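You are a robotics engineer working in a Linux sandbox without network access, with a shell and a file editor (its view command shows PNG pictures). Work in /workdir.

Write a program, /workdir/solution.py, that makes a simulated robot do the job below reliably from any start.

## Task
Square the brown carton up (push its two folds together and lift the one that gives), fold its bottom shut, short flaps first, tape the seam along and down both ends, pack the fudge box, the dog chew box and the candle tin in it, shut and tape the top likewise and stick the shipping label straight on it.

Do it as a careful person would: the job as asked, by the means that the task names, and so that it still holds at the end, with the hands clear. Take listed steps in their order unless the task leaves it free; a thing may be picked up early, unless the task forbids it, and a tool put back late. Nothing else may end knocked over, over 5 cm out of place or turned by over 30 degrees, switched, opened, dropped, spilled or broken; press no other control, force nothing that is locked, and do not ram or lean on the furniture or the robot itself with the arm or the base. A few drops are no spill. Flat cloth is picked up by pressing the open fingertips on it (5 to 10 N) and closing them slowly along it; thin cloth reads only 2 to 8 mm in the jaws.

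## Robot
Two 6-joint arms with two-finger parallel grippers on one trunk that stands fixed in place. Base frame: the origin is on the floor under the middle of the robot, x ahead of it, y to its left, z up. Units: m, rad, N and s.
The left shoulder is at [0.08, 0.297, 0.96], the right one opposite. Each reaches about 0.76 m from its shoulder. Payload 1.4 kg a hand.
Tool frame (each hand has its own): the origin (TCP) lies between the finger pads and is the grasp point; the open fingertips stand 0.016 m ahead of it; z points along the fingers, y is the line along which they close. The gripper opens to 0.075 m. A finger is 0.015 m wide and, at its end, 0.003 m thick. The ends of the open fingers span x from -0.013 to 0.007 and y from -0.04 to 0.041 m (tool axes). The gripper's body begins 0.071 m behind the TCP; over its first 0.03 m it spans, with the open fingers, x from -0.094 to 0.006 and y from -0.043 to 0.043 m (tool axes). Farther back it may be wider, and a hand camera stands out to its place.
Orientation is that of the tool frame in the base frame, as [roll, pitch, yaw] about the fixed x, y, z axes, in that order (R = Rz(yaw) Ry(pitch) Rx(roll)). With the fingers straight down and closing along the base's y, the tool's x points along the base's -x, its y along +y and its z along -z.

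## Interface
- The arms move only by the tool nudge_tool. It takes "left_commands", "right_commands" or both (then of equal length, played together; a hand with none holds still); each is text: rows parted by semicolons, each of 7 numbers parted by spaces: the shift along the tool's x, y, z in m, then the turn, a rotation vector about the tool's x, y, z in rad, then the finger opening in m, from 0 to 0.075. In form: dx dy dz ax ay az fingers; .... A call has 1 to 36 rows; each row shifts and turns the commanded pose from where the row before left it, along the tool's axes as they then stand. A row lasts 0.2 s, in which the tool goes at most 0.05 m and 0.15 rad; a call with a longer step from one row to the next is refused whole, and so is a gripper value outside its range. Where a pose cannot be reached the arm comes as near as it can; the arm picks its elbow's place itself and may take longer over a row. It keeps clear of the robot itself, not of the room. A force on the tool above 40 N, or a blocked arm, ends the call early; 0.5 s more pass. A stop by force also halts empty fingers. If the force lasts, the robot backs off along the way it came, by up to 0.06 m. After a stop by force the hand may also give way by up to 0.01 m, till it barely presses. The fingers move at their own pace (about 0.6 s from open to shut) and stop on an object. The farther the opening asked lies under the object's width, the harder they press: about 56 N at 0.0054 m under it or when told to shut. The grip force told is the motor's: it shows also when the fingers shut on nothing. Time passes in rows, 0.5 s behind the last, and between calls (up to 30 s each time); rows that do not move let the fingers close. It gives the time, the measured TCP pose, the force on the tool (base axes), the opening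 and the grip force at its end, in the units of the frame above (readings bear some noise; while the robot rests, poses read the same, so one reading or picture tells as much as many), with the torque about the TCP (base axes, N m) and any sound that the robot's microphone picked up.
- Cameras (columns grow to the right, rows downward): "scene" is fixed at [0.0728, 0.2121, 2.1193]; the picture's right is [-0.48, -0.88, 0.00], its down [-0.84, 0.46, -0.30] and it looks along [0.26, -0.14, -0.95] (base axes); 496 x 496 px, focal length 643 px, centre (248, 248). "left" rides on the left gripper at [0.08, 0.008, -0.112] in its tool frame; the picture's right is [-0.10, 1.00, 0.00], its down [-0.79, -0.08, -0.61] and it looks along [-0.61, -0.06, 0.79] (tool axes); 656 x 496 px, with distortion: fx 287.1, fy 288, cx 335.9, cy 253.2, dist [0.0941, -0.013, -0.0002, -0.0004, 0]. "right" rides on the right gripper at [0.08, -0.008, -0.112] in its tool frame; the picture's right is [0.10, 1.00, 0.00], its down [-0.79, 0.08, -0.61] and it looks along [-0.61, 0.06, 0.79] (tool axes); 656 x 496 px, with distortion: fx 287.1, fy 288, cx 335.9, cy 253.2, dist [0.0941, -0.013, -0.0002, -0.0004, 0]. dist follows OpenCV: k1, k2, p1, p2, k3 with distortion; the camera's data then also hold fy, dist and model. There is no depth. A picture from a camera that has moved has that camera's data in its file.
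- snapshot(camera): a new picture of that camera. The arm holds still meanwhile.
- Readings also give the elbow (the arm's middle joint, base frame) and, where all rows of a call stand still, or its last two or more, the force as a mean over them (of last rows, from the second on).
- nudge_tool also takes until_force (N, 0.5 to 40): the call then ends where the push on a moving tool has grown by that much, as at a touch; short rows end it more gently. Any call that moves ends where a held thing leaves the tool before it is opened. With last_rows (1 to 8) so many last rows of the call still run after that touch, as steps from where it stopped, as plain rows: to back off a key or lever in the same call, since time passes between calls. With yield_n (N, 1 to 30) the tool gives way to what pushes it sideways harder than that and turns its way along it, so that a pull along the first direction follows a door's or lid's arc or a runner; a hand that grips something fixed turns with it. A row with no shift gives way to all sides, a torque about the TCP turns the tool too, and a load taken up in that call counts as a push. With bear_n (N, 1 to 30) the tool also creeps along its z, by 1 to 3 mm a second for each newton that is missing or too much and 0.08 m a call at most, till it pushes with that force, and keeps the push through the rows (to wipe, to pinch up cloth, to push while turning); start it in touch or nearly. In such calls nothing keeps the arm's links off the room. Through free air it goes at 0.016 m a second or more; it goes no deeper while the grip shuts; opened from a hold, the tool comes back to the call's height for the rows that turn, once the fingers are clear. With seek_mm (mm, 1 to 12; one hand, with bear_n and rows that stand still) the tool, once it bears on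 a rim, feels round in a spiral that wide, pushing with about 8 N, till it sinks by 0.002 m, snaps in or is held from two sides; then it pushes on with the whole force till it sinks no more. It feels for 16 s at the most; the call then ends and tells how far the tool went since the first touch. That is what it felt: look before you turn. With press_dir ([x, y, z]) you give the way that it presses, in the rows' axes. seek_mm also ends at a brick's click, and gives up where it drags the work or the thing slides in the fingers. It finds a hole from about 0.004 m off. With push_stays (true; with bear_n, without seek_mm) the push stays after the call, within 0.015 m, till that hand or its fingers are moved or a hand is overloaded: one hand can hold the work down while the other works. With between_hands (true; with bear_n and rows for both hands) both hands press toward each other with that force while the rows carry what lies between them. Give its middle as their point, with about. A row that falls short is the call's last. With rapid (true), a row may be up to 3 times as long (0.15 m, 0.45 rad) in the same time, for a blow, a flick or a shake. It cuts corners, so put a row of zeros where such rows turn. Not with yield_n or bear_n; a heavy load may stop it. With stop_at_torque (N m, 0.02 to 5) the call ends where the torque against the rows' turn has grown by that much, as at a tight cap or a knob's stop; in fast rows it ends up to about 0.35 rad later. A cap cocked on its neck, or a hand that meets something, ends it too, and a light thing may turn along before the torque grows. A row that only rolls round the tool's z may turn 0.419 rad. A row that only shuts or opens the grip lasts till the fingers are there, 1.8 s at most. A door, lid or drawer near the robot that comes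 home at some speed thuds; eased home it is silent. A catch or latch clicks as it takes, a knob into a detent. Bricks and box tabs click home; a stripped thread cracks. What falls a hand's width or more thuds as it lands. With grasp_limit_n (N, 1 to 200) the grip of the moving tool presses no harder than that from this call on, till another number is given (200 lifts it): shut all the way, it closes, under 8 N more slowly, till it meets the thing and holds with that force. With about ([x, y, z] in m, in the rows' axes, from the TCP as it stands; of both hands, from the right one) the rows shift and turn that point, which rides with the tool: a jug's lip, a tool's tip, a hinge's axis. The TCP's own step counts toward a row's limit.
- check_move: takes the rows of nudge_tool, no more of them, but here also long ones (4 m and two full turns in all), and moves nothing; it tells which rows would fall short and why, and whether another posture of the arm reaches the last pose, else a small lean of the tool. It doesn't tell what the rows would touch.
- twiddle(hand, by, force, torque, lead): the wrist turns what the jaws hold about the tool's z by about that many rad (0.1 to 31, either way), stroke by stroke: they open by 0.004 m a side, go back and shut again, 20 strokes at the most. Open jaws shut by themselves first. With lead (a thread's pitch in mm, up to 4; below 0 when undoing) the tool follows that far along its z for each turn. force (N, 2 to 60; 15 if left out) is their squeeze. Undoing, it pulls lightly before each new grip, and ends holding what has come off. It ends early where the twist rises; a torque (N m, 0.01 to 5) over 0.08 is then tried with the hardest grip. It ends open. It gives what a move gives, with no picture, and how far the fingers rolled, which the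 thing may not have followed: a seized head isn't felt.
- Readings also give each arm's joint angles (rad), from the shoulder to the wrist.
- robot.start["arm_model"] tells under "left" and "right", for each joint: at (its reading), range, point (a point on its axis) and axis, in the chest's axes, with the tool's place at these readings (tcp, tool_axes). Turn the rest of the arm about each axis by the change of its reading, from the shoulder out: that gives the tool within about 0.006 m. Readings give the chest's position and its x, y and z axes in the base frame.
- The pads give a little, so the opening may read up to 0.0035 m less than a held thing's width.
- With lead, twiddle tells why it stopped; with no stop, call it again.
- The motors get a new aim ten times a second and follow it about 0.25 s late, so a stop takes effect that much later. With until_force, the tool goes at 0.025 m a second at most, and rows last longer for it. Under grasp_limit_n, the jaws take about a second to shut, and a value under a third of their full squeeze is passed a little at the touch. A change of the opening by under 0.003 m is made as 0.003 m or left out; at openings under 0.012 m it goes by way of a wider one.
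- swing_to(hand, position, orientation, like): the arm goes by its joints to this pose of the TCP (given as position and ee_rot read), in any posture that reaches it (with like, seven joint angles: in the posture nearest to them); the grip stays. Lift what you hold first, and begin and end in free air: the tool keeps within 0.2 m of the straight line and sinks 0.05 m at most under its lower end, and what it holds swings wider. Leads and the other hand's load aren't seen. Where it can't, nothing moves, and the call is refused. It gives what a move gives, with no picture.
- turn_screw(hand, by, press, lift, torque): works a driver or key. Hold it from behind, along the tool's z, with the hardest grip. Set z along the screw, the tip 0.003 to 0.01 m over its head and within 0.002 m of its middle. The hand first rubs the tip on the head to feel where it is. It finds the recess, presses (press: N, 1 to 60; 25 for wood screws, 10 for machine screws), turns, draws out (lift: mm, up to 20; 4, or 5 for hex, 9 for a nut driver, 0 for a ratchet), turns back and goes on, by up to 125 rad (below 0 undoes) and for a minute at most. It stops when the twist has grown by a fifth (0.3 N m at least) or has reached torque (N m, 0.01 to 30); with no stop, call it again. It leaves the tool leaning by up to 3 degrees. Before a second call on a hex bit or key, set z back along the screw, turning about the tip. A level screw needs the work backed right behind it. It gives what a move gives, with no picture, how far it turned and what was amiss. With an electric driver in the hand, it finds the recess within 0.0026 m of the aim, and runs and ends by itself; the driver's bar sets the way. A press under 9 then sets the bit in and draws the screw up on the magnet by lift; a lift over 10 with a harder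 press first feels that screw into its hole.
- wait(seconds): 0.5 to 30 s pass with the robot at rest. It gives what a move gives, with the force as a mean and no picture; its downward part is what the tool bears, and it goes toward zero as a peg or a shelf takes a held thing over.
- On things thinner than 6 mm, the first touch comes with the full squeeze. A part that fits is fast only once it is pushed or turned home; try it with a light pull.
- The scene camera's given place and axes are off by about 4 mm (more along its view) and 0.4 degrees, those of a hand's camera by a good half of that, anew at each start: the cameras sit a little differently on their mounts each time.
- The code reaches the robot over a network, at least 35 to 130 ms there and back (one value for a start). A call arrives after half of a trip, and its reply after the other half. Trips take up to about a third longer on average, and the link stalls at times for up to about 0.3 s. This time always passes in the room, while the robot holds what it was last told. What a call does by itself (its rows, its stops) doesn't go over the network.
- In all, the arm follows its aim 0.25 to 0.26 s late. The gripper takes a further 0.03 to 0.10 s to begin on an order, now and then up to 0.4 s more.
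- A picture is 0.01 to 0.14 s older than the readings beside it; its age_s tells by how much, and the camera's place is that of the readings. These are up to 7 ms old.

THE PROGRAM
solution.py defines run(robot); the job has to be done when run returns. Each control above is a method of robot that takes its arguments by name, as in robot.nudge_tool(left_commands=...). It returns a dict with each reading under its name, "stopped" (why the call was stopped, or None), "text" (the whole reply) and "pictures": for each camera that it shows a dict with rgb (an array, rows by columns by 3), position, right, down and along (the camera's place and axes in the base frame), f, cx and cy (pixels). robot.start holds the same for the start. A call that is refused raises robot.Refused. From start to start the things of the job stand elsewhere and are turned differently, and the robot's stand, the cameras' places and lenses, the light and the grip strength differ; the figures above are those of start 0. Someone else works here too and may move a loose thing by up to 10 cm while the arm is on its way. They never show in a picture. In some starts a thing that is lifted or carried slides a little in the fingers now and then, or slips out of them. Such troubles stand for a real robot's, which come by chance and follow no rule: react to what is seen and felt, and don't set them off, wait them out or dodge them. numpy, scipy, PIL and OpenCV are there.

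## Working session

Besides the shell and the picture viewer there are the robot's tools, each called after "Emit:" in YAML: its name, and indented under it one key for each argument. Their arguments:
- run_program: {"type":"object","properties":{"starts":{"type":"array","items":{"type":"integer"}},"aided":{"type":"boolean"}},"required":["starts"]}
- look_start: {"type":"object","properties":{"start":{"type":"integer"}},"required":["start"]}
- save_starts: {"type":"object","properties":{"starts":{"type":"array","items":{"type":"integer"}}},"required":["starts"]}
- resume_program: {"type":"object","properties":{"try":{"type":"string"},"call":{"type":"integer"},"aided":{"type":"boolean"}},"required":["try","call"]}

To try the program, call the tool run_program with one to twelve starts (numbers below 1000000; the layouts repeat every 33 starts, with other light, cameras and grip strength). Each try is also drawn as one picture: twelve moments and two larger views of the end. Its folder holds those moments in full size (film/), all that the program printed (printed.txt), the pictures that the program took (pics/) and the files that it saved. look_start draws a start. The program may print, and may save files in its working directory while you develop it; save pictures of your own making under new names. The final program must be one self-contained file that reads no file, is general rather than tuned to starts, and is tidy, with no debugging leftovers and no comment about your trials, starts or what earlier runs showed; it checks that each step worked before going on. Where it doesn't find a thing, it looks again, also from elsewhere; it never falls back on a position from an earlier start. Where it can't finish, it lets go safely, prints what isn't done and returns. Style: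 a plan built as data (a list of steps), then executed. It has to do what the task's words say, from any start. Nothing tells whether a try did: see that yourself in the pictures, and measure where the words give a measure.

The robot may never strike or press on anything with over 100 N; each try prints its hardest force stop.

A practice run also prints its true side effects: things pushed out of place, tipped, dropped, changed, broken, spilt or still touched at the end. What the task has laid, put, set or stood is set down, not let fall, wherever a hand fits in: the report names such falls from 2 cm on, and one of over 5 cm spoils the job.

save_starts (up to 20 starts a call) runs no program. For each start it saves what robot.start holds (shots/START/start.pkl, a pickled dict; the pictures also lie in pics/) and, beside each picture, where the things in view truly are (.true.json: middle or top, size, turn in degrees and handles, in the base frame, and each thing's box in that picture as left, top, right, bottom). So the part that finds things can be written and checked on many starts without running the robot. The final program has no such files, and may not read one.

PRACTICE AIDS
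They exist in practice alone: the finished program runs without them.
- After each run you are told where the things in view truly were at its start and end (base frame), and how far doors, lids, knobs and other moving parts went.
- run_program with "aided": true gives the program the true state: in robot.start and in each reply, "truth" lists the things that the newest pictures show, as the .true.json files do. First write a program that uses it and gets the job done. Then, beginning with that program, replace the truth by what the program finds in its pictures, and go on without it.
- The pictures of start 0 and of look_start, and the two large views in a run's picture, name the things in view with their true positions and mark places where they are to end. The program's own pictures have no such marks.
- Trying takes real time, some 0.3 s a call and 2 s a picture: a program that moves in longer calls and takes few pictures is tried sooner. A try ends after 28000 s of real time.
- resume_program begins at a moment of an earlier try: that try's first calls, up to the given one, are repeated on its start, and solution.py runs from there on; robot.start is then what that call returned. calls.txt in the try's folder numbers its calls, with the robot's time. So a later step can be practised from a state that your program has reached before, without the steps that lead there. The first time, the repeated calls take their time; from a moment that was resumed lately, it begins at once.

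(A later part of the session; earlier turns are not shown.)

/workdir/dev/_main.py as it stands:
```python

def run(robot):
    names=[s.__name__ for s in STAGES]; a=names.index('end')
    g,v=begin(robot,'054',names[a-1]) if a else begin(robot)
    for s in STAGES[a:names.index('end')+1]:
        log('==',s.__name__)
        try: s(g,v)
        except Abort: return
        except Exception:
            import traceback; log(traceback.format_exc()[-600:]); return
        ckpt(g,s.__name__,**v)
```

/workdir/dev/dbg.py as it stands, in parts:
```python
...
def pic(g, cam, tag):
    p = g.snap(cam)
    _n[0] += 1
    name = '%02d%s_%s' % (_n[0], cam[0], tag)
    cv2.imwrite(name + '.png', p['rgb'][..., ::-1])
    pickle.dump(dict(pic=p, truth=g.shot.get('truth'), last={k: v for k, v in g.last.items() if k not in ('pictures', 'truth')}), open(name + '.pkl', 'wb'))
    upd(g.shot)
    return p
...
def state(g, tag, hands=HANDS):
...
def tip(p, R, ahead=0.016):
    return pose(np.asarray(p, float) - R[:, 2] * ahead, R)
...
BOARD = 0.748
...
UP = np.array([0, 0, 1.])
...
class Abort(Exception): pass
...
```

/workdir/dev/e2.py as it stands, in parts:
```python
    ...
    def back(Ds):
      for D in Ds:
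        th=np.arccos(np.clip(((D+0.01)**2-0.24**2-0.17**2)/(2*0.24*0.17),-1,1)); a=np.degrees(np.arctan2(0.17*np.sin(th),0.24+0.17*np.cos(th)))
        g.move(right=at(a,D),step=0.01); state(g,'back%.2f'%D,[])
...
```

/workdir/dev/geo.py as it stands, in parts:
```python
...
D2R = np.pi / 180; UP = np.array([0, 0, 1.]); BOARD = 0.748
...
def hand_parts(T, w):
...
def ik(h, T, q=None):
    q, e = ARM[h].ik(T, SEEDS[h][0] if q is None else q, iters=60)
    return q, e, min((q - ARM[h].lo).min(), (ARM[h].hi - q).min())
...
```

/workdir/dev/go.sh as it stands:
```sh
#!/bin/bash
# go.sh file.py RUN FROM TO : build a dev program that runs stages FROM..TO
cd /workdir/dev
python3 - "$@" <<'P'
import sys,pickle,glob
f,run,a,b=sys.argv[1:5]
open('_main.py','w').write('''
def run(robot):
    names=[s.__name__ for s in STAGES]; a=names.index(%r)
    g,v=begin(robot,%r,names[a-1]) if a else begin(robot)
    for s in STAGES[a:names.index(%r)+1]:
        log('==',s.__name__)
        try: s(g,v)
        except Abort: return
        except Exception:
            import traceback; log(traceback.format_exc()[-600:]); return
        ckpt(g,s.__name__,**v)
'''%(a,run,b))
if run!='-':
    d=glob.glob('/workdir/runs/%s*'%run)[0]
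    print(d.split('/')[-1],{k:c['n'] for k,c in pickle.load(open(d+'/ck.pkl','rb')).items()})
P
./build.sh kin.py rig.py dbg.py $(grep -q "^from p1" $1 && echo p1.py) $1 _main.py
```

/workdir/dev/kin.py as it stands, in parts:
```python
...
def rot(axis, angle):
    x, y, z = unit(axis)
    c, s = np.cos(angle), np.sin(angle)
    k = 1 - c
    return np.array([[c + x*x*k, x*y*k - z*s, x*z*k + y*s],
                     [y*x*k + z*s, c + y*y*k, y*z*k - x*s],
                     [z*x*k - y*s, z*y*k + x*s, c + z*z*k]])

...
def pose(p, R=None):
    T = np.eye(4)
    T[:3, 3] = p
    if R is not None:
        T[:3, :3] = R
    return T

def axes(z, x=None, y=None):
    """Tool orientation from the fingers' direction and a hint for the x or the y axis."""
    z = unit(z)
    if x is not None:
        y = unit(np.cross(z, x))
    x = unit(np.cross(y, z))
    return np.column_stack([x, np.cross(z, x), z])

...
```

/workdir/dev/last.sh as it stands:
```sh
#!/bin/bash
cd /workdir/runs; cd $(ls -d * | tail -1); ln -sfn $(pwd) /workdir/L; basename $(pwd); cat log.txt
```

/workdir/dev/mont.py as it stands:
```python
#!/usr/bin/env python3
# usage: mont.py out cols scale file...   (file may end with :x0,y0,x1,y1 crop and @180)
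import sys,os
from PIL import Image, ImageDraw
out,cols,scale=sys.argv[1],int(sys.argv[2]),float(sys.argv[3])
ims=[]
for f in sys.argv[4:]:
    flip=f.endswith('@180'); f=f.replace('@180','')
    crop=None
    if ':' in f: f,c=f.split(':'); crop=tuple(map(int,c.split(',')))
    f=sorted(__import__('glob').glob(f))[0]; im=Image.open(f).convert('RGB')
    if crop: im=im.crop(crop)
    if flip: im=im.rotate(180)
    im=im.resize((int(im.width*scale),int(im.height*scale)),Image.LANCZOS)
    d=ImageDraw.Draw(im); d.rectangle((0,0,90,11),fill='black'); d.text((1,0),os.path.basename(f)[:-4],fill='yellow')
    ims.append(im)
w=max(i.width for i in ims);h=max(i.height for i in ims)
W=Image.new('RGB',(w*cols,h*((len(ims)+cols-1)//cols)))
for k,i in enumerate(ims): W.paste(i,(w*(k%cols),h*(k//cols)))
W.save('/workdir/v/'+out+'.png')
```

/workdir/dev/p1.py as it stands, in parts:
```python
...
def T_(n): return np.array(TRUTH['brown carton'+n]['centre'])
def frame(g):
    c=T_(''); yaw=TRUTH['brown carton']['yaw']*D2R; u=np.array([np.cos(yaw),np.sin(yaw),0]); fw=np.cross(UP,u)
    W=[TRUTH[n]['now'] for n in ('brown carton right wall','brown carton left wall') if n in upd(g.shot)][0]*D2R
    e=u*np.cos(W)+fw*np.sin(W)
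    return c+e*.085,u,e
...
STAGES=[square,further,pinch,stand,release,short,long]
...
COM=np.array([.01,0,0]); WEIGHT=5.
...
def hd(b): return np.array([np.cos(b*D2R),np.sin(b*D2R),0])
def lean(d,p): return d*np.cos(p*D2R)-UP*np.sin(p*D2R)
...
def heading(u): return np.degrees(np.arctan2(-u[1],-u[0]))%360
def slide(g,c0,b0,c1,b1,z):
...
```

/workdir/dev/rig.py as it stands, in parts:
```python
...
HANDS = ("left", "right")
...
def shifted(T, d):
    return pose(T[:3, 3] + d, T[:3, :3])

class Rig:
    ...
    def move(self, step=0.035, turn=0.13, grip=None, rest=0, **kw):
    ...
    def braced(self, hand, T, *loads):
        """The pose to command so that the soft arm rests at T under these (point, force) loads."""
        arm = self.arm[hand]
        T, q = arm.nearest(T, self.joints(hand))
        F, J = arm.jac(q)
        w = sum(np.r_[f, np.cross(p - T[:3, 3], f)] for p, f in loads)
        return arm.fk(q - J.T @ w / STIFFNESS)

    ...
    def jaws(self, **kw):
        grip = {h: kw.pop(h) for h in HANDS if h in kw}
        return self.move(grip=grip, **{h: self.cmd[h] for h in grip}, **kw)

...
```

View /workdir/v/a.png

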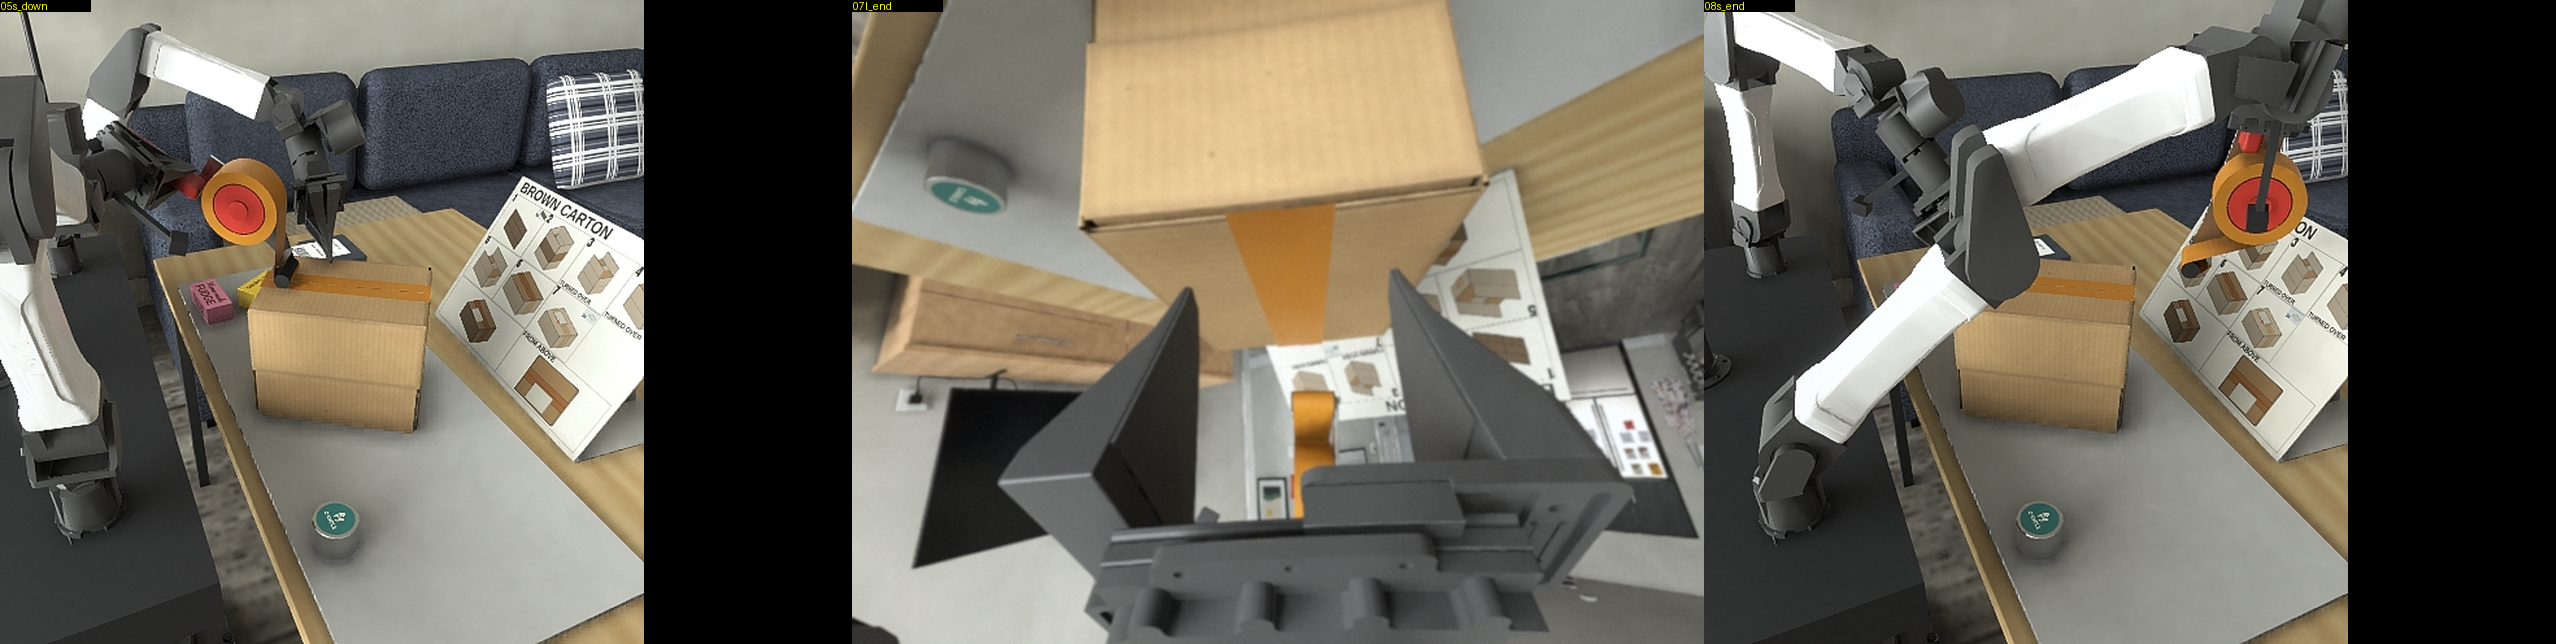

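Emit:
resume_program:
  try: "054_start11"
  call: 77
  aided: true

```text
start 11: the program ran to its end; ended at 230 s after 17 calls; force stops 0; side effects: parcel gun is still touched; picture: runs/055_start11/film.png
truly, at the start (base frame, m): brown carton middle [0.425, -0.005, 0.75], turned -90.0 degrees; fudge box middle [0.31, 0.24, 0.766], turned -86.0 degrees; brown carton inside top [0.38, -0.005, 0.836], turned -90.0 degrees; dog chew box middle [0.418, 0.236, 0.768], turned -146.0 degrees; candle tin middle [0.315, -0.355, 0.768], turned -90.0 degrees; shipping label middle [0.545, 0.26, 0.823], turned -90.0 degrees; brown carton left bottom flap middle [0.335, 0.03, 0.757], turned to 0.0 degrees (shut 90.0, open 0.0); brown carton back bottom flap middle [0.331, -0.175, 0.76], turned to 0.0 degrees (shut 90.0, open 0.0); brown carton front bottom flap middle [0.331, -0.005, 0.75], turned to 0.0 degrees (shut 90.0, open 0.0); brown carton left wall middle [0.425, 0.03, 0.757], turned to 2.0 degrees (shut 90.0, open 0.0); label feeder middle [0.571, 0.26, 0.785], turned -90.0 degrees; brown carton right bottom flap middle [0.335, -0.21, 0.753], turned to -0.0 degrees (shut 90.0, open 0.0); brown carton back wall middle [0.425, -0.175, 0.76], turned to 178.0 degrees (shut 90.0, open 0.0); brown carton left top flap middle [0.515, 0.03, 0.757], turned to 0.0 degrees (shut 90.0, open 0.0); grey packing board middle [0.45, -0.09, 0.744], turned -90.0 degrees; brown carton right wall middle [0.425, -0.21, 0.753], turned to 2.0 degrees (shut 90.0, open 0.0)
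truly, at the end (base frame, m): brown carton middle [0.407, -0.165, 0.884], turned -32.0 degrees; brown carton inside top [0.454, -0.092, 0.929], turned -32.0 degrees; candle tin middle [0.315, -0.355, 0.768], turned -90.0 degrees; shipping label middle [0.545, 0.26, 0.823], turned -90.0 degrees; red tape gun middle [0.655, -0.23, 1.124], turned 101.0 degrees; brown carton left bottom flap middle [0.387, -0.049, 0.931], turned to 89.9 degrees (shut 90.0, open 0.0); brown carton left wall middle [0.351, -0.026, 0.884], turned to 90.0 degrees (shut 90.0, open 0.0); brown carton back bottom flap middle [0.477, -0.055, 0.935], turned to 89.6 degrees (shut 90.0, open 0.0); brown carton front bottom flap middle [0.43, -0.129, 0.935], turned to 90.2 degrees (shut 90.0, open 0.0); brown carton left top flap middle [0.351, -0.026, 0.795], turned to 0.0 degrees (shut 90.0, open 0.0); brown carton back wall middle [0.5, -0.018, 0.884], turned to 90.0 degrees (shut 90.0, open 0.0); brown carton right bottom flap middle [0.52, -0.134, 0.931], turned to 89.9 degrees (shut 90.0, open 0.0); brown carton back top flap middle [0.499, -0.02, 0.791], turned to 2.1 degrees (shut 90.0, open 0.0); brown carton front top flap middle [0.407, -0.165, 0.791], turned to 0.3 degrees (shut 90.0, open 0.0); grey packing board middle [0.45, -0.091, 0.744], turned -90.0 degrees; brown carton right wall middle [0.556, -0.157, 0.884], turned to 90.0 degrees (shut 90.0, open 0.0)
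truly, parts that move: brown carton left bottom flap turns from 90 (shut) to 0 (open) degrees: 0 at the start, 0 to 90 on the way, 89.9 at the end; brown carton back bottom flap turns from 90 (shut) to 0 (open) degrees: 0 at the start, 0 to 89.6 on the way, 89.6 at the end; brown carton front bottom flap turns from 90 (shut) to 0 (open) degrees: 0 at the start, 0 to 90.3 on the way, 90.2 at the end; brown carton left wall turns from 90 (shut) to 0 (open) degrees: 2 at the start, 2 to 91 on the way, 90 at the end; brown carton right bottom flap turns from 90 (shut) to 0 (open) degrees: -0 at the start, -0 to 90 on the way, 89.9 at the end; brown carton back wall turns from 90 (shut) to 0 (open) degrees: 178 at the start, 89 to 178 on the way, 90 at the end; brown carton left top flap turns from 90 (shut) to 0 (open) degrees: 0 at the start, 0 to 0 on the way, 0 at the end; brown carton right wall turns from 90 (shut) to 0 (open) degrees: 2 at the start, 2 to 91 on the way, 90 at the end
```

```bash
/workdir/dev/last.sh; cd /workdir; rm v/a.png; python3 dev/mont.py a 2 1 L/*s_down.png L/*l_end.png
```

```text
055_start11
resumed 202.3 202.2 0,0,0,0,0,0
== end
  extra {'heard': 'rip'}
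top (s107 z14 x0 th39) (s110 z14 x2 th39) F(-0.3 4.8 -0.0) t204 heard=rip C[398,-163,884 y-34 t90] G[312,-1,1090 y-33 t90] L[545,260,823 y-90 t0] Fu[310,240,766 y-86 t0] Do[418,236,768 y-146 t0] Ti[315,-355,768 y-90 t0] bb=90 fb=90 lb=90 rb=90 lt=0 W=90
edge (s134 z-5 x-9 th37) (s137 z-6 x-6 th38) F(0.3 1.8 -0.7) t205 G[290,11,1070 y-36 t87]
edge (s141 z-5 x-9 th37) (s143 z-6 x-7 th38) F(0.4 0.3 -1.2) t206 G[284,14,1070 y-36 t87]
  extra {'heard': 'rip'}
edge (s123 z-3 x-6 th40) (s130 z-5 x-1 th41) F(4.9 1.3 -2.1) t208 heard=rip C[403,-166,884 y-33 t90] G[291,11,1069 y-35 t89]
  extra {'heard': 'rip'}
down (s123 z-22 x-4 th40) (s131 z-23 x0 th40) F(5.0 1.7 -1.7) t210 heard=rip G[291,11,1051 y-34 t89]
  extra {'heard': 'snap'}
down (s122 z-40 x0 th41) (s130 z-42 x5 th41) F(4.7 2.6 -1.1) t211 heard=snap C[407,-165,884 y-32 t90] G[292,13,1032 y-32 t91]
cut (s126 z-50 x-1 th30) (s134 z-52 x2 th30) F(3.2 0.9 -0.6) t213 G[310,-1,1030 y-33 t90]
cut (s128 z-43 x6 th22) (s137 z-43 x8 th22) F(3.4 2.2 -0.9) t214 G[327,-8,1041 y-29 t91]
cut (s131 z-39 x10 th16) (s140 z-40 x12 th16) F(2.2 2.7 -0.9) t216 G[338,-14,1044 y-24 t92]
off (s168 z-56 x-7 th30) (s169 z-58 x-5 th31) F(0.1 -0.5 -1.0) t219 G[277,18,1023 y-35 t88]
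off (s170 z55 x-7 th10) (s177 z54 x-7 th10) F(-0.1 0.8 -2.2) t222 G[314,-9,1138 y-39 t89]
away (s-196 z50 x13 th-4) (s-191 z52 x15 th-5) F(-0.7 0.8 1.5) t227 G[655,-230,1124 y101 t94]
CKPT end call 94
```

View /workdir/v/a.png

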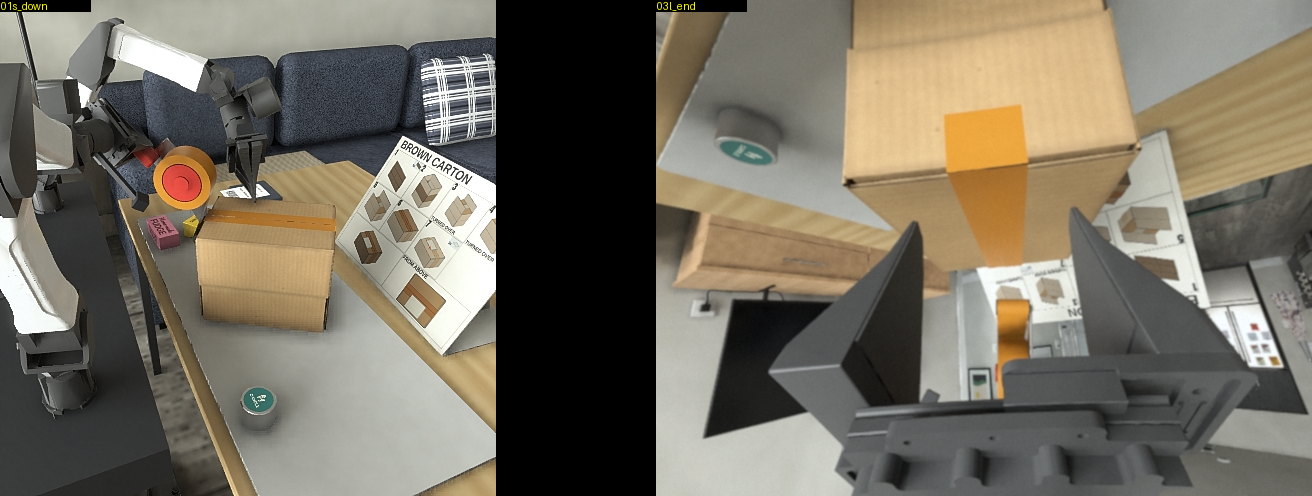

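```bash
cd /workdir/dev
cat > t12.py <<'E'
from t11 import *
import geo
def hp(T,w):
    P=hand_parts(T,w); return P
def placeR(b,gam,dl=0):
    t=hd(b)  # camera side
    return rot(t,dl*D2R)@axes(-UP*np.cos(gam*D2R)+t*np.sin(gam*D2R),x=t)
if __name__=='__main__':
  for h,bs in (('left',(75,95,115,135)),('right',(275,245,215))):
    for b in bs:
      for gam,off in ((15,.026),(0,-.005),(-15,-.03),(-25,-.047)):
        out=''
        for cx in (.38,.42,.46):
            best=None
            for cy in np.arange(.16,-.25,-.02)*(1 if h=='left' else -1):
                p=np.array([cx,cy,.792])+hd(b)*off
                ok=True;q=None
                for dz in (0,.08):
                    q,e,m=ik(h,pose(p+UP*dz,placeR(b,gam)),q); ok&=e<1e-3 and m>.03
                if ok: best=cy
                elif best is not None: break
            out+='  %.2f:%s'%(cx,'  -- ' if best is None else '%5.2f'%best)
        print(h,b,gam,out)
E
python3 t12.py
```

```text
left 75 15   0.38:-0.02  0.42: 0.02  0.46: 0.04
left 75 0   0.38:-0.04  0.42:-0.02  0.46: 0.02
left 75 -15   0.38:-0.08  0.42:-0.04  0.46: 0.00
left 75 -25   0.38:-0.10  0.42:-0.08  0.46:-0.02
left 95 15   0.38: 0.02  0.42: 0.06  0.46: 0.10
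left 95 0   0.38:-0.04  0.42: 0.00  0.46: 0.04
left 95 -15   0.38:-0.08  0.42:-0.04  0.46: 0.00
left 95 -25   0.38:-0.12  0.42:-0.08  0.46:-0.04
left 115 15   0.38: 0.04  0.42: 0.08  0.46: 0.14
left 115 0   0.38:-0.02  0.42: 0.02  0.46: 0.06
left 115 -15   0.38:-0.08  0.42:-0.04  0.46: 0.00
left 115 -25   0.38:-0.12  0.42:-0.08  0.46:-0.04
left 135 15   0.38: 0.06  0.42: 0.12  0.46:  -- 
left 135 0   0.38:-0.02  0.42: 0.02  0.46: 0.08
left 135 -15   0.38:-0.08  0.42:-0.04  0.46: 0.00
left 135 -25   0.38:-0.12  0.42:-0.08  0.46:-0.04
right 275 15   0.38:-0.00  0.42:-0.04  0.46:-0.08
right 275 0   0.38: 0.04  0.42:-0.00  0.46:-0.04
right 275 -15   0.38: 0.08  0.42: 0.04  0.46:-0.00
right 275 -25   0.38: 0.10  0.42: 0.08  0.46: 0.02
right 245 15   0.38:-0.04  0.42:-0.08  0.46:-0.14
right 245 0   0.38: 0.02  0.42:-0.02  0.46:-0.06
right 245 -15   0.38: 0.08  0.42: 0.04  0.46:-0.00
right 245 -25   0.38: 0.12  0.42: 0.08  0.46: 0.04
right 215 15   0.38:-0.06  0.42:-0.12  0.46:  -- 
right 215 0   0.38: 0.02  0.42:-0.02  0.46:-0.08
right 215 -15   0.38: 0.08  0.42: 0.04  0.46:-0.00
right 215 -25   0.38: 0.12  0.42: 0.08  0.46: 0.04
```

```bash
cd /workdir/dev; cat > t13.py <<'E'
from t12 import *
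def RL(b,phi,p=0):
    t=hd(b); R=rot(t,phi*D2R)@axes(-t,x=-UP)
    return rot(np.cross(UP,-t),p*D2R)@R
for c in ((.40,-.05),(.44,-.11),(.39,-.10)):
  for b0,b1 in ((145,105),):
    for sg in (1,-1):
        q=None; out=''
        for z,b,phi,p in ((.878,b0,-90,0),(.95,b1,-90,0),(.95,b1,0,0),(.95,b1,90,0),(.95,b1,90,30),(.835,b1,90,30),(.835,95,90,30)):
            q,e,m=ik('left',tip(np.r_[c,z]+hd(b)*.124,RL(b,phi*sg,p)),q); out+=' %s/%d'%('X' if e>1e-3 else int(np.degrees(m)),np.degrees(q[5]))
        print(c,sg,out)
    q=None; out=''
    for z,b in ((.878,b0),(.95,b1),(.80,95)):
        q,e,m=ik('right',tip(np.r_[c,z]-hd(b)*.124,axes(lean(hd(86),40),x=[-1,0,0])),q); out+=' %s/%d'%('X' if e>1e-3 else int(np.degrees(m)),np.degrees(q[5]))
    print('  R',out)
E
python3 t13.py
```

```text
(0.4, -0.05) 1  X/-81 X/-92 11/0 2/89 37/45 37/45 31/28
(0.4, -0.05) -1  X/91 2/89 11/0 X/-92 X/-118 X/-118 X/-118
  R  36/10 24/1 38/0
(0.44, -0.11) 1  X/-85 0/-90 16/0 10/89 42/54 42/54 34/39
(0.44, -0.11) -1  X/91 10/89 16/0 0/-90 0/-117 0/-117 X/-118
  R  12/0 6/-10 36/-11
(0.39, -0.1) 1  X/-83 X/-91 12/0 3/89 43/55 38/55 35/40
(0.39, -0.1) -1  X/94 3/89 12/0 X/-91 3/-114 3/-114 X/-118
  R  29/1 15/-9 38/-11
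```

```bash
cd /workdir/dev; cat > t13.py <<'E'
from t12 import *
def RL(b,phi,p=0,g0=20):
    t=hd(b); R=rot(t,phi*D2R)@axes(-t,x=-UP)
    y=R[:,1]; R=rot(y,g0*D2R*y[2])@R
    return rot(np.cross(UP,-t),p*D2R)@R
for c in ((.40,-.05),(.44,-.11),(.39,-.10),(.46,.03)):
  for b0,b1 in ((145,110),):
    for sg in (1,):
      for g0 in (0,20):
        q=None; out=''
        for z,b,phi,p in ((.878,b0,-90,0),(.95,b1,-90,0),(.95,b1,-45,0),(.95,b1,0,0),(.95,b1,45,0),(.95,b1,90,0),(.95,b1,90,30),(.835,b1,90,30),(.835,95,90,30)):
            q,e,m=ik('left',tip(np.r_[c,z]+hd(b)*.124,RL(b,phi*sg,p,g0*(b<140))),q); out+=' %s'%('X'+str(np.degrees(q).astype(int)) if e>1e-3 else int(np.degrees(m)))
        print(c,sg,g0,out)
print(np.degrees(ARM['left'].lo),np.degrees(ARM['left'].hi), RL(90,-90,0,0))
E
python3 t13.py
```

```text
(0.4, -0.05) 1 0  X[ 74  29 160 -88 131 -81] X[ 21  14 167 -88  41 -92] 2 10 7 X[  9  27 151 -88  29  89] 41 32 31
(0.4, -0.05) 1 20  X[ 74  29 160 -88 131 -81] X[ 39   9 171 -88  79 -90] 11 10 X[ 14  13 159 -88  44  48] X[ 16  16 164 -88  56  88] 26 16 32
(0.44, -0.11) 1 0  X[ 69  39 144 -88 125 -85] X[ 30  25 153 -88  50 -90] 8 14 13 7 47 45 34
(0.44, -0.11) 1 20  X[ 69  39 144 -88 125 -85] X[ 44  23 155 -88  84 -89] 24 14 X[ 23  25 146 -88  53  49] 0 38 30 46
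(0.39, -0.1) 1 0  X[ 79  36 150 -88 135 -83] X[ 34  16 164 -88  54 -91] 3 10 8 0 41 32 35
(0.39, -0.1) 1 20  X[ 79  36 150 -88 135 -83] X[ 51  15 165 -88  91 -89] 14 10 X[ 26  15 157 -88  55  47] X[ 29  18 161 -88  69  88] 28 19 33
(0.46, 0.03) 1 0  X[ 47  18 170 -88 103 -86] X[  0  23 157 -88  19 -92] 7 14 12 7 32 32 28
(0.46, 0.03) 1 20  X[ 47  18 170 -88 103 -86] X[ 11  14 167 -88  51 -91] 19 14 X[ -3  23 147 -88  26  52] X[ -3  26 152 -88  36  89] 36 27 35
[-148.  -88.    2.  -88.    2. -118.] [173. 118. 175.  88. 178. 118.] [[ 1.  0. -0.]
 [-0. -0. -1.]
 [-0.  1.  0.]]
```

```bash
cd /workdir/dev; cat > t13.py <<'E'
from t12 import *
def RL(b,phi,p=0,g0=0):
    t=hd(b); R=rot(t,phi*D2R)@axes(-t,x=-UP)
    y=R[:,1]; R=rot(y,g0*D2R*y[2])@R
    return rot(np.cross(UP,-t),p*D2R)@R
for c in ((.42,0),(.42,-.06),(.42,-.12),(.46,0),(.46,-.06),(.46,-.12),(.5,-.06)):
  for z in (.95,1.0):
    out=''
    for b in (88,95,102,110):
        q=None; ms=[]
        for phi in (0,-45,-90,0,45,90):
            q,e,m=ik('left',tip(np.r_[c,z]+hd(b)*.124,RL(b,phi)),q); ms.append(-1 if e>1e-3 else int(np.degrees(m)))
        out+=' | %d: %s'%(b,' '.join('%2d'%m for m in ms[:3]+ms[4:]))
    print(c,z,out)
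E
python3 t13.py
```

```text
(0.42, 0) 0.95  | 88: -1 -1 -1 -1 -1 | 95:  2  2  0  1  1 | 102: 10  7 -1  8  7 | 110: 10  3 -1  9  1
(0.42, 0) 1.0  | 88: -1 -1 -1 -1 -1 | 95:  2  2  2  1  1 | 102: 10 11 12  8  8 | 110: 20 15  9 18 16
(0.42, -0.06) 0.95  | 88:  4  4  5  3  3 | 95: 12 11  1 11 10 | 102: 14  8 -1 14  8 | 110: 11  4 -1  9  2
(0.42, -0.06) 1.0  | 88:  4  4  5  3  3 | 95: 12 13 14 11 10 | 102: 21 24 13 19 18 | 110: 24 17 12 25 16
(0.42, -0.12) 0.95  | 88: 13 14  8 11 11 | 95: 19 13  3 20 15 | 102: 16 10  0 16 10 | 110: 13  7 -1 11  4
(0.42, -0.12) 1.0  | 88: 13 14 14 11 11 | 95: 22 24 17 20 19 | 102: 30 25 15 28 21 | 110: 28 23 13 25 17
(0.46, 0) 0.95  | 88: -1 -1 -1 -1 -1 | 95:  2  2  2  1  1 | 102: 10 11  1  9  8 | 110: 14  7 -1 13  7
(0.46, 0) 1.0  | 88: -1 -1 -1 -1 -1 | 95:  2  2  2  1  1 | 102: 10 11 11  9  8 | 110: 20 22 13 18 17
(0.46, -0.06) 0.95  | 88:  3  3  4  3  2 | 95: 11 12  7 10  9 | 102: 18 12  2 18 14 | 110: 14  8 -1 14  8
(0.46, -0.06) 1.0  | 88:  3  3  4  3  2 | 95: 11 12 13 10  9 | 102: 20 22 16 18 17 | 110: 29 24 13 27 20
(0.46, -0.12) 0.95  | 88: 11 12 13 10 10 | 95: 20 17  9 18 17 | 102: 20 14  5 20 16 | 110: 16 10  1 16 10
(0.46, -0.12) 1.0  | 88: 11 12 13 10 10 | 95: 20 21 21 18 17 | 102: 29 27 18 27 26 | 110: 30 25 15 28 21
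(0.5, -0.06) 0.95  | 88:  2  3  3  2  2 | 95: 10 11 12  9  9 | 102: 19 16  8 17 16 | 110: 18 12  3 18 14
(0.5, -0.06) 1.0  | 88:  2  3  3  2  2 | 95: 10 11 12  9  9 | 102: 19 20 20 17 16 | 110: 30 26 16 27 24
```

```bash
cd /workdir/dev; cat >> p1.py <<'E'
def gunheld(g,v,G,w=1): return g.braced('right',G@v['Hm'],(G[:3,3]+G[:3,:3]@COM,-UP*WEIGHT*w))
def gunback(g,v):
    G0=v['G0']; yaw=np.arctan2(G0[1,3]+.3,G0[0,3]-.06)+68*D2R; G2=pose(G0[:3,3]+[0,-.03,0],rot(UP,yaw))
    Gu=pose([.44,-.40,1.06],rot(UP,.5)@np.column_stack([[0,0,-1],[0,-1,0],[-1,0,0]]))
    g.move(right=[gunheld(g,v,Gu),gunheld(g,v,shifted(G2,UP*.13))],turn=.1)
    g.move(right=[gunheld(g,v,shifted(G2,UP*.02))],step=.02,rest=1); state(g,'above',['right'])
    g.move(right=[gunheld(g,v,shifted(G2,-UP*.002),0)],step=.008,rest=1); state(g,'down',['right'])
    g.jaws(right=.055); g.move(right=shifted(g.cmd['right'],UP*.15)); state(g,'off',['right'])
    C=g.cmd['right']; g.move(right=[pose(C[:3,3],rot(UP,a*D2R)@C[:3,:3]) for a in (60,120)])
def flip(g,v):
    pic(g,'scene','a'); c,u,e=frame(g); b0=heading(u); c0=np.r_[c[:2],BOARD+.133]
    def at(c,b,phi,p,F,gapw=0):
        t=hd(b); R=rot(t,phi*D2R)@axes(-t,x=-UP); top=R[:,1]*np.sign(R[2,1])*.0315*(p>0)
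        R=rot(np.cross(UP,-t),p*D2R)@R; pl=c+t*(.124+gapw)+top
        TL=tip(pl-R[:,1]*np.sign(R[2,1])*.0315*(p>0),R)
        RR=axes(lean(hd(86),38),x=-X); pr=c-t*(.126+gapw)
        return dict(left=g.braced('left',TL,(pl,t*F-UP*.55*(F>0))),right=g.braced('right',tip(pr,RR),(pr,-t*F-UP*.55*(F>0))))
    def path(L): return {h:[p[h] for p in L] for h in HANDS}
    g.move(**path([at(c0+UP*.13,b0,-90,30,0,.06),at(c0,b0,-90,25,0,.03)]),grip=dict(left=.06,right=0))
    g.move(**path([at(c0,b0,-90,25,0),at(c0,b0,-90,25,5)]),step=.012,rest=1); state(g,'squeeze')
    c1=np.array([.44,-.08,1.0]); c2=np.array([.41,-.06,BOARD+.058])
    g.move(**path([at(c0+UP*.03,b0,-90,20,5),at((c0+c1)/2+UP*.02,(b0+103)/2,-90,8,5),at(c1,103,-90,0,5)]),step=.015,turn=.08,rest=1); state(g,'up'); pic(g,'scene','up')
    g.move(**path([at(c1,103,p,0,5) for p in (-60,-30,0)]),turn=.12,rest=1); state(g,'half'); pic(g,'scene','half')
    g.move(**path([at(c1,103,p,0,5) for p in (30,60,90)]),turn=.12,rest=1); state(g,'over'); pic(g,'scene','over')
    g.move(**path([at(c1-UP*.06,100,90,25,5),at(c2+UP*.03,96,90,35,5)]),step=.02,turn=.08,rest=1); state(g,'low'); pic(g,'scene','low')
    g.move(**path([at(c2-UP*.008,96,90,35,5)]),step=.008,rest=1); state(g,'down')
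    g.move(**path([at(c2,96,90,35,0),at(c2+UP*.01,96,90,35,0,.03),at(c2+UP*.2,96,90,35,0,.07)]),step=.02); state(g,'off',[]); pic(g,'scene','off')
STAGES+=[gunback,flip]
E
./go.sh p1.py 055 gunback flip
```

```text
055_start11 {'end': 94}
built
```

Emit:
resume_program:
  try: "055_start11"
  call: 94
  aided: true

```text
start 11: the program ran to its end; ended at 279 s after 21 calls; force stops 0; side effects: none; picture: runs/056_start11/film.png
truly, at the start (base frame, m): brown carton middle [0.425, -0.005, 0.75], turned -90.0 degrees; fudge box middle [0.31, 0.24, 0.766], turned -86.0 degrees; brown carton inside top [0.38, -0.005, 0.836], turned -90.0 degrees; dog chew box middle [0.418, 0.236, 0.768], turned -146.0 degrees; candle tin middle [0.315, -0.355, 0.768], turned -90.0 degrees; shipping label middle [0.545, 0.26, 0.823], turned -90.0 degrees; brown carton left bottom flap middle [0.335, 0.03, 0.757], turned to 0.0 degrees (shut 90.0, open 0.0); brown carton back bottom flap middle [0.331, -0.175, 0.76], turned to 0.0 degrees (shut 90.0, open 0.0); brown carton front bottom flap middle [0.331, -0.005, 0.75], turned to 0.0 degrees (shut 90.0, open 0.0); brown carton left wall middle [0.425, 0.03, 0.757], turned to 2.0 degrees (shut 90.0, open 0.0); label feeder middle [0.571, 0.26, 0.785], turned -90.0 degrees; brown carton right bottom flap middle [0.335, -0.21, 0.753], turned to -0.0 degrees (shut 90.0, open 0.0); brown carton back wall middle [0.425, -0.175, 0.76], turned to 178.0 degrees (shut 90.0, open 0.0); brown carton left top flap middle [0.515, 0.03, 0.757], turned to 0.0 degrees (shut 90.0, open 0.0); grey packing board middle [0.45, -0.09, 0.744], turned -90.0 degrees; brown carton right wall middle [0.425, -0.21, 0.753],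 turned to 2.0 degrees (shut 90.0, open 0.0)
truly, at the end (base frame, m): brown carton middle [0.366, -0.178, 0.884], turned -52.0 degrees; fudge box middle [0.31, 0.24, 0.766], turned -86.0 degrees; brown carton inside top [0.434, -0.125, 0.929], turned -52.0 degrees; dog chew box middle [0.418, 0.236, 0.768], turned -146.0 degrees; candle tin middle [0.315, -0.355, 0.768], turned -90.0 degrees; shipping label middle [0.545, 0.26, 0.823], turned -90.0 degrees; brown carton right bottom flap middle [0.483, -0.187, 0.931], turned to 89.9 degrees (shut 90.0, open 0.0); brown carton front bottom flap middle [0.4, -0.151, 0.935], turned to 90.2 degrees (shut 90.0, open 0.0); brown carton right wall middle [0.509, -0.221, 0.884], turned to 90.0 degrees (shut 90.0, open 0.0); brown carton back bottom flap middle [0.469, -0.098, 0.935], turned to 89.6 degrees (shut 90.0, open 0.0); brown carton left wall middle [0.36, -0.028, 0.884], turned to 90.0 degrees (shut 90.0, open 0.0); brown carton right top flap middle [0.509, -0.221, 0.795], turned to -0.0 degrees (shut 90.0, open 0.0); brown carton back wall middle [0.503, -0.071, 0.884], turned to 90.0 degrees (shut 90.0, open 0.0); brown carton front top flap middle [0.367, -0.177, 0.791], turned to 1.3 degrees (shut 90.0, open 0.0); label feeder middle [0.571, 0.26, 0.785], turned -90.0 degrees; red tape gun middle [0.436, -0.497, 0.777], turned 45.0 degrees
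truly, parts that move: brown carton left bottom flap turns from 90 (shut) to 0 (open) degrees: 0 at the start, 0 to 90 on the way, 89.9 at the end; brown carton back bottom flap turns from 90 (shut) to 0 (open) degrees: 0 at the start, 0 to 89.6 on the way, 89.6 at the end; brown carton front bottom flap turns from 90 (shut) to 0 (open) degrees: 0 at the start, 0 to 90.2 on the way, 90.2 at the end; brown carton left wall turns from 90 (shut) to 0 (open) degrees: 2 at the start, 2 to 90 on the way, 90 at the end; brown carton right bottom flap turns from 90 (shut) to 0 (open) degrees: -0 at the start, -0 to 90 on the way, 89.9 at the end; brown carton back wall turns from 90 (shut) to 0 (open) degrees: 178 at the start, 90 to 178 on the way, 90 at the end; brown carton left top flap turns from 90 (shut) to 0 (open) degrees: 0 at the start, 0 to 0 on the way, 0 at the end; brown carton right wall turns from 90 (shut) to 0 (open) degrees: 2 at the start, 2 to 90 on the way, 90 at the end
```

```bash
/workdir/dev/last.sh; cd /workdir; rm v/a.png; python3 dev/mont.py a 3 .9 L/0*s_*.png
```

```text
056_start11
resumed 230.2 230.0 0,0,0,0,0,0
== gunback
  lean right 467,-562,898 0mm 18deg
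above t244 C[407,-165,884 y-32 t90] G[439,-493,801 y45 t1] L[545,260,823 y-90 t0] Ti[315,-355,768 y-90 t0] bb=90 fb=90 rb=90 ft=0 lt=0 rt=0 W=90 |r 412,-547,797 e-12,1,-13 r-2,4,0 F-2,3,-4 w21.7
down t246 G[436,-496,778 y45 t1] |r 409,-550,773 e-2,1,3 r-1,0,0 F-1,0,0 w21.7
off t249 G[436,-497,777 y45 t0] |r 410,-548,913 e-1,2,-6 r0,1,0 F-2,2,-1 w54.8
  lean right 412,-551,920 0mm 10deg
CKPT gunback call 101
== flip
squeeze t259 Fu[310,240,766 y-86 t0] Do[418,236,768 y-146 t0] |l 325,-13,891 e-4,6,-10 r2,1,0 F-4,3,-1 w60.0 |r 560,-169,895 e13,-13,-1 r-2,-4,-1 F1,-2,0 w0.0
up t263 C[398,-145,884 y-43 t90] |l 402,48,1002 e0,0,-3 r0,0,0 F-2,1,0 w60.0 |r 462,-195,1015 e0,3,-5 r0,0,0 F2,-1,0 w0.0
half t267 |l 405,48,1005 e-1,-2,0 r0,-1,0 F-1,0,1 w60.0 |r 462,-196,1016 e-1,2,-4 r0,0,0 F-1,-1,0 w0.0
over t271 |l 408,48,1003 e-1,-1,0 r0,0,0 F0,0,1 w60.0 |r 462,-196,1017 e-1,2,-4 r0,0,0 F-1,1,0 w0.0
low t274 C[376,-128,884 y-50 t90] ft=-3 |l 409,63,966 e18,-21,107 r-17,-9,-6 F-2,0,24 w57.8 |r 440,-170,938 e22,12,82 r16,-4,-3 F6,-4,19 w0.0
down t276 C[378,-127,884 y-50 t90] ft=-4 |l 410,66,963 e18,-18,141 r-22,-9,-8 F-2,4,34 w57.0 |r 440,-168,931 e22,14,114 r18,-3,-3 F-1,-3,29 w0.0
off t279 C[366,-178,884 y-52 t90] ft=1
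CKPT flip call 115
```

View /workdir/v/a.png

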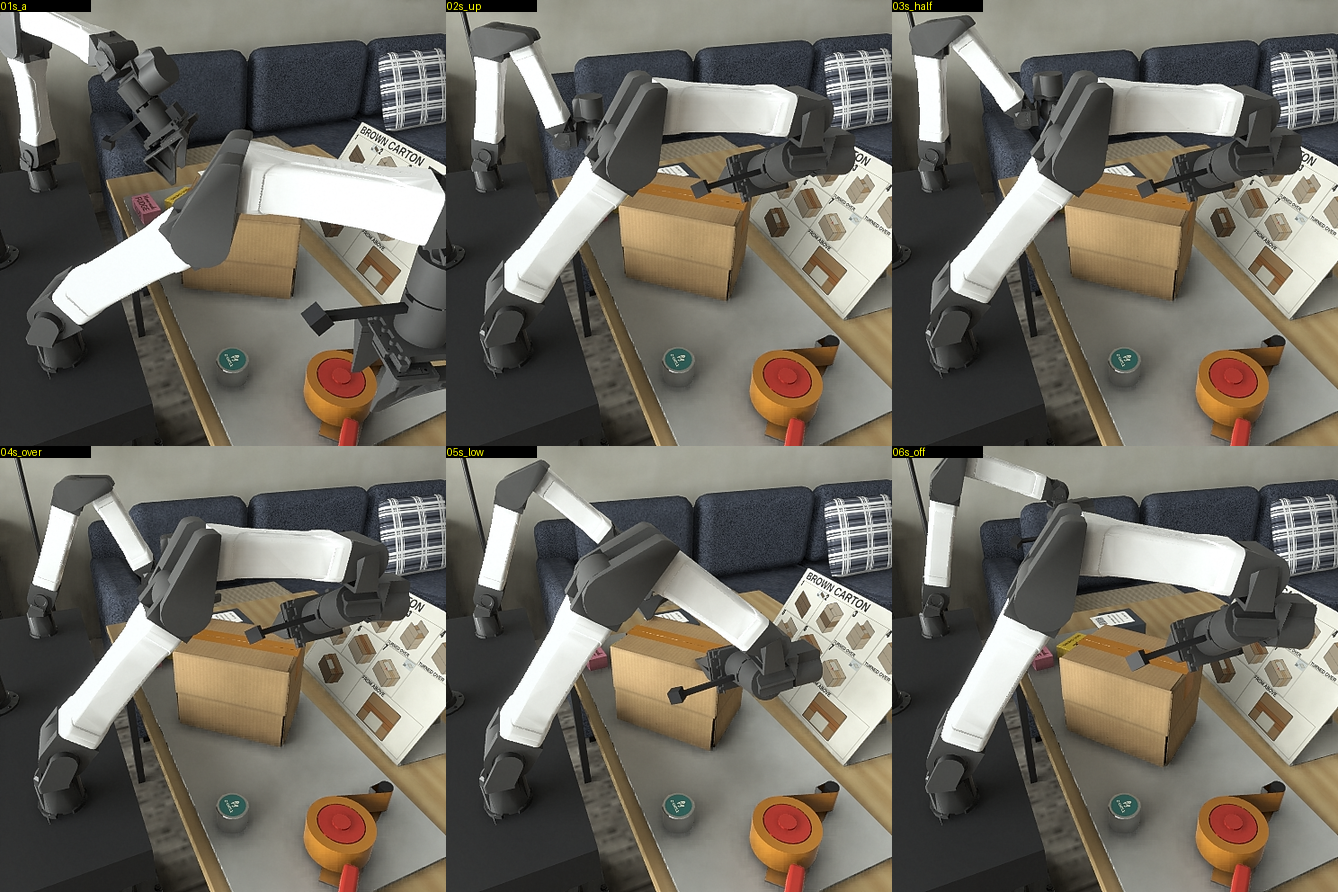

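```bash
cd /workdir/dev; python3 - <<'E'
s=open('p1.py').read()
s=s.replace("def flip(g,v):\n","def back(g,v):\n    pic(g,'scene','a'); c,u,e=frame(g); slide(g,c,heading(u),np.array([.44,-.09,0]),100,BOARD+.125)\ndef flip(g,v):\n")
s=s.replace("[gunback,flip]","[gunback,back,flip]")
s=s.replace("RR=axes(lean(hd(86),38),x=-X); pr","RR=axes(lean(hd(88),30 if p<30 else 38),x=-X); pr")
s=s.replace("state(g,'up'); pic(g,'scene','up')","state(g,'up'); pic(g,'scene','up')\n    if T_('')[2]<.93: raise Abort()")
open('p1.py','w').write(s)
E
./go.sh p1.py 056 back flip
```

```text
056_start11 {'gunback': 101, 'flip': 115}
built
```

Emit:
resume_program:
  try: "056_start11"
  call: 101
  aided: true

```text
start 11: the program ran to its end; ended at 274 s after 10 calls; force stops 0; side effects: none; picture: runs/057_start11/film.png
truly, at the start (base frame, m): brown carton middle [0.425, -0.005, 0.75], turned -90.0 degrees; fudge box middle [0.31, 0.24, 0.766], turned -86.0 degrees; brown carton inside top [0.38, -0.005, 0.836], turned -90.0 degrees; dog chew box middle [0.418, 0.236, 0.768], turned -146.0 degrees; candle tin middle [0.315, -0.355, 0.768], turned -90.0 degrees; shipping label middle [0.545, 0.26, 0.823], turned -90.0 degrees; brown carton left bottom flap middle [0.335, 0.03, 0.757], turned to 0.0 degrees (shut 90.0, open 0.0); brown carton back bottom flap middle [0.331, -0.175, 0.76], turned to 0.0 degrees (shut 90.0, open 0.0); brown carton front bottom flap middle [0.331, -0.005, 0.75], turned to 0.0 degrees (shut 90.0, open 0.0); brown carton left wall middle [0.425, 0.03, 0.757], turned to 2.0 degrees (shut 90.0, open 0.0); label feeder middle [0.571, 0.26, 0.785], turned -90.0 degrees; brown carton right bottom flap middle [0.335, -0.21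, 0.753], turned to -0.0 degrees (shut 90.0, open 0.0); brown carton back wall middle [0.425, -0.175, 0.76], turned to 178.0 degrees (shut 90.0, open 0.0); brown carton left top flap middle [0.515, 0.03, 0.757], turned to 0.0 degrees (shut 90.0, open 0.0); grey packing board middle [0.45, -0.09, 0.744], turned -90.0 degrees; brown carton right wall middle [0.425, -0.21, 0.753], turned to 2.0 degrees (shut 90.0, open 0.0)
truly, at the end (base frame, m): brown carton middle [0.402, -0.099, 0.884], turned -76.0 degrees; brown carton inside top [0.486, -0.078, 0.929], turned -76.0 degrees; dog chew box middle [0.418, 0.236, 0.768], turned -146.0 degrees; candle tin middle [0.315, -0.355, 0.768], turned -90.0 degrees; shipping label middle [0.545, 0.26, 0.823], turned -90.0 degrees; brown carton left bottom flap middle [0.467, -0.001, 0.931], turned to 89.9 degrees (shut 90.0, open 0.0); brown carton right bottom flap middle [0.506, -0.154, 0.931], turned to 89.9 degrees (shut 90.0, open 0.0); brown carton left wall middle [0.456, 0.041, 0.884], turned to 90.0 degrees (shut 90.0, open 0.0); brown carton right wall middle [0.517, -0.196, 0.884], turned to 90.0 degrees (shut 90.0, open 0.0); brown carton front bottom flap middle [0.444, -0.088, 0.935], turned to 90.2 degrees (shut 90.0, open 0.0); brown carton back bottom flap middle [0.529, -0.067, 0.935], turned to 89.6 degrees (shut 90.0, open 0.0); brown carton left top flap middle [0.456, 0.041, 0.795], turned to 0.0 degrees (shut 90.0, open 0.0); brown carton back wall middle [0.57, -0.056, 0.884], turned to 90.0 degrees (shut 90.0, open 0.0); brown carton right top flap middle [0.516, -0.196, 0.795], turned to -0.0 degrees (shut 90.0, open 0.0); brown carton front top flap middle [0.402, -0.099, 0.791], turned to 0.3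 degrees (shut 90.0, open 0.0); brown carton back top flap middle [0.57, -0.056, 0.791], turned to 0.9 degrees (shut 90.0, open 0.0)
truly, parts that move: brown carton left bottom flap turns from 90 (shut) to 0 (open) degrees: 0 at the start, 0 to 89.9 on the way, 89.9 at the end; brown carton back bottom flap turns from 90 (shut) to 0 (open) degrees: 0 at the start, 0 to 89.6 on the way, 89.6 at the end; brown carton front bottom flap turns from 90 (shut) to 0 (open) degrees: 0 at the start, 0 to 90.2 on the way, 90.2 at the end; brown carton left wall turns from 90 (shut) to 0 (open) degrees: 2 at the start, 2 to 90 on the way, 90 at the end; brown carton right bottom flap turns from 90 (shut) to 0 (open) degrees: -0 at the start, -0 to 89.9 on the way, 89.9 at the end; brown carton back wall turns from 90 (shut) to 0 (open) degrees: 178 at the start, 90 to 178 on the way, 90 at the end; brown carton left top flap turns from 90 (shut) to 0 (open) degrees: 0 at the start, 0 to 0 on the way, 0 at the end; brown carton right wall turns from 90 (shut) to 0 (open) degrees: 2 at the start, 2 to 90 on the way, 90 at the end
```

```bash
/workdir/dev/last.sh; cd /workdir; rm v/a.png; python3 dev/mont.py a 3 .8 $(ls L/0*s_*.png | tail -n +2)
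```

```text
057_start11
resumed 253.4 253.4 0,0,0,0,0,0
== back
squeeze t259 C[409,-168,884 y-31 t90] Fu[310,240,766 y-86 t0] Do[418,236,768 y-146 t0] Ti[315,-355,768 y-90 t0] bb=90 fb=90 lb=90 bt=1 ft=0 lt=0 rt=0 W=90 |l 335,-18,877 e-9,7,-15 r2,2,-1 F-3,4,0 w60.0 |r 559,-175,883 e7,-9,1 r-1,-3,-1 F0,-1,0 w0.0
slid t262 C[406,-98,884 y-78 t90] |l 411,46,878 e-4,10,-11 r2,2,2 F-2,3,0 w60.0 |r 462,-226,876 e3,-6,-8 r-1,-1,0 F4,-4,-1 w0.0
  lean right 468,-268,1011 0mm 6deg
off t265 G[436,-497,777 y45 t0]
CKPT back call 106
== flip
squeeze t271 C[408,-99,884 y-78 t90] L[545,260,823 y-90 t0] |l 456,65,892 e3,11,-10 r1,1,2 F-2,4,1 w60.0 |r 516,-214,890 e5,-15,-8 r-3,-2,-1 F4,-5,0 w0.0
up t274 C[402,-99,884 y-76 t90] |l 405,48,1002 e3,0,-3 r0,0,0 F1,0,0 w60.0 |r 464,-200,1013 e0,1,-5 r0,0,0 F2,-1,1 w0.0
```

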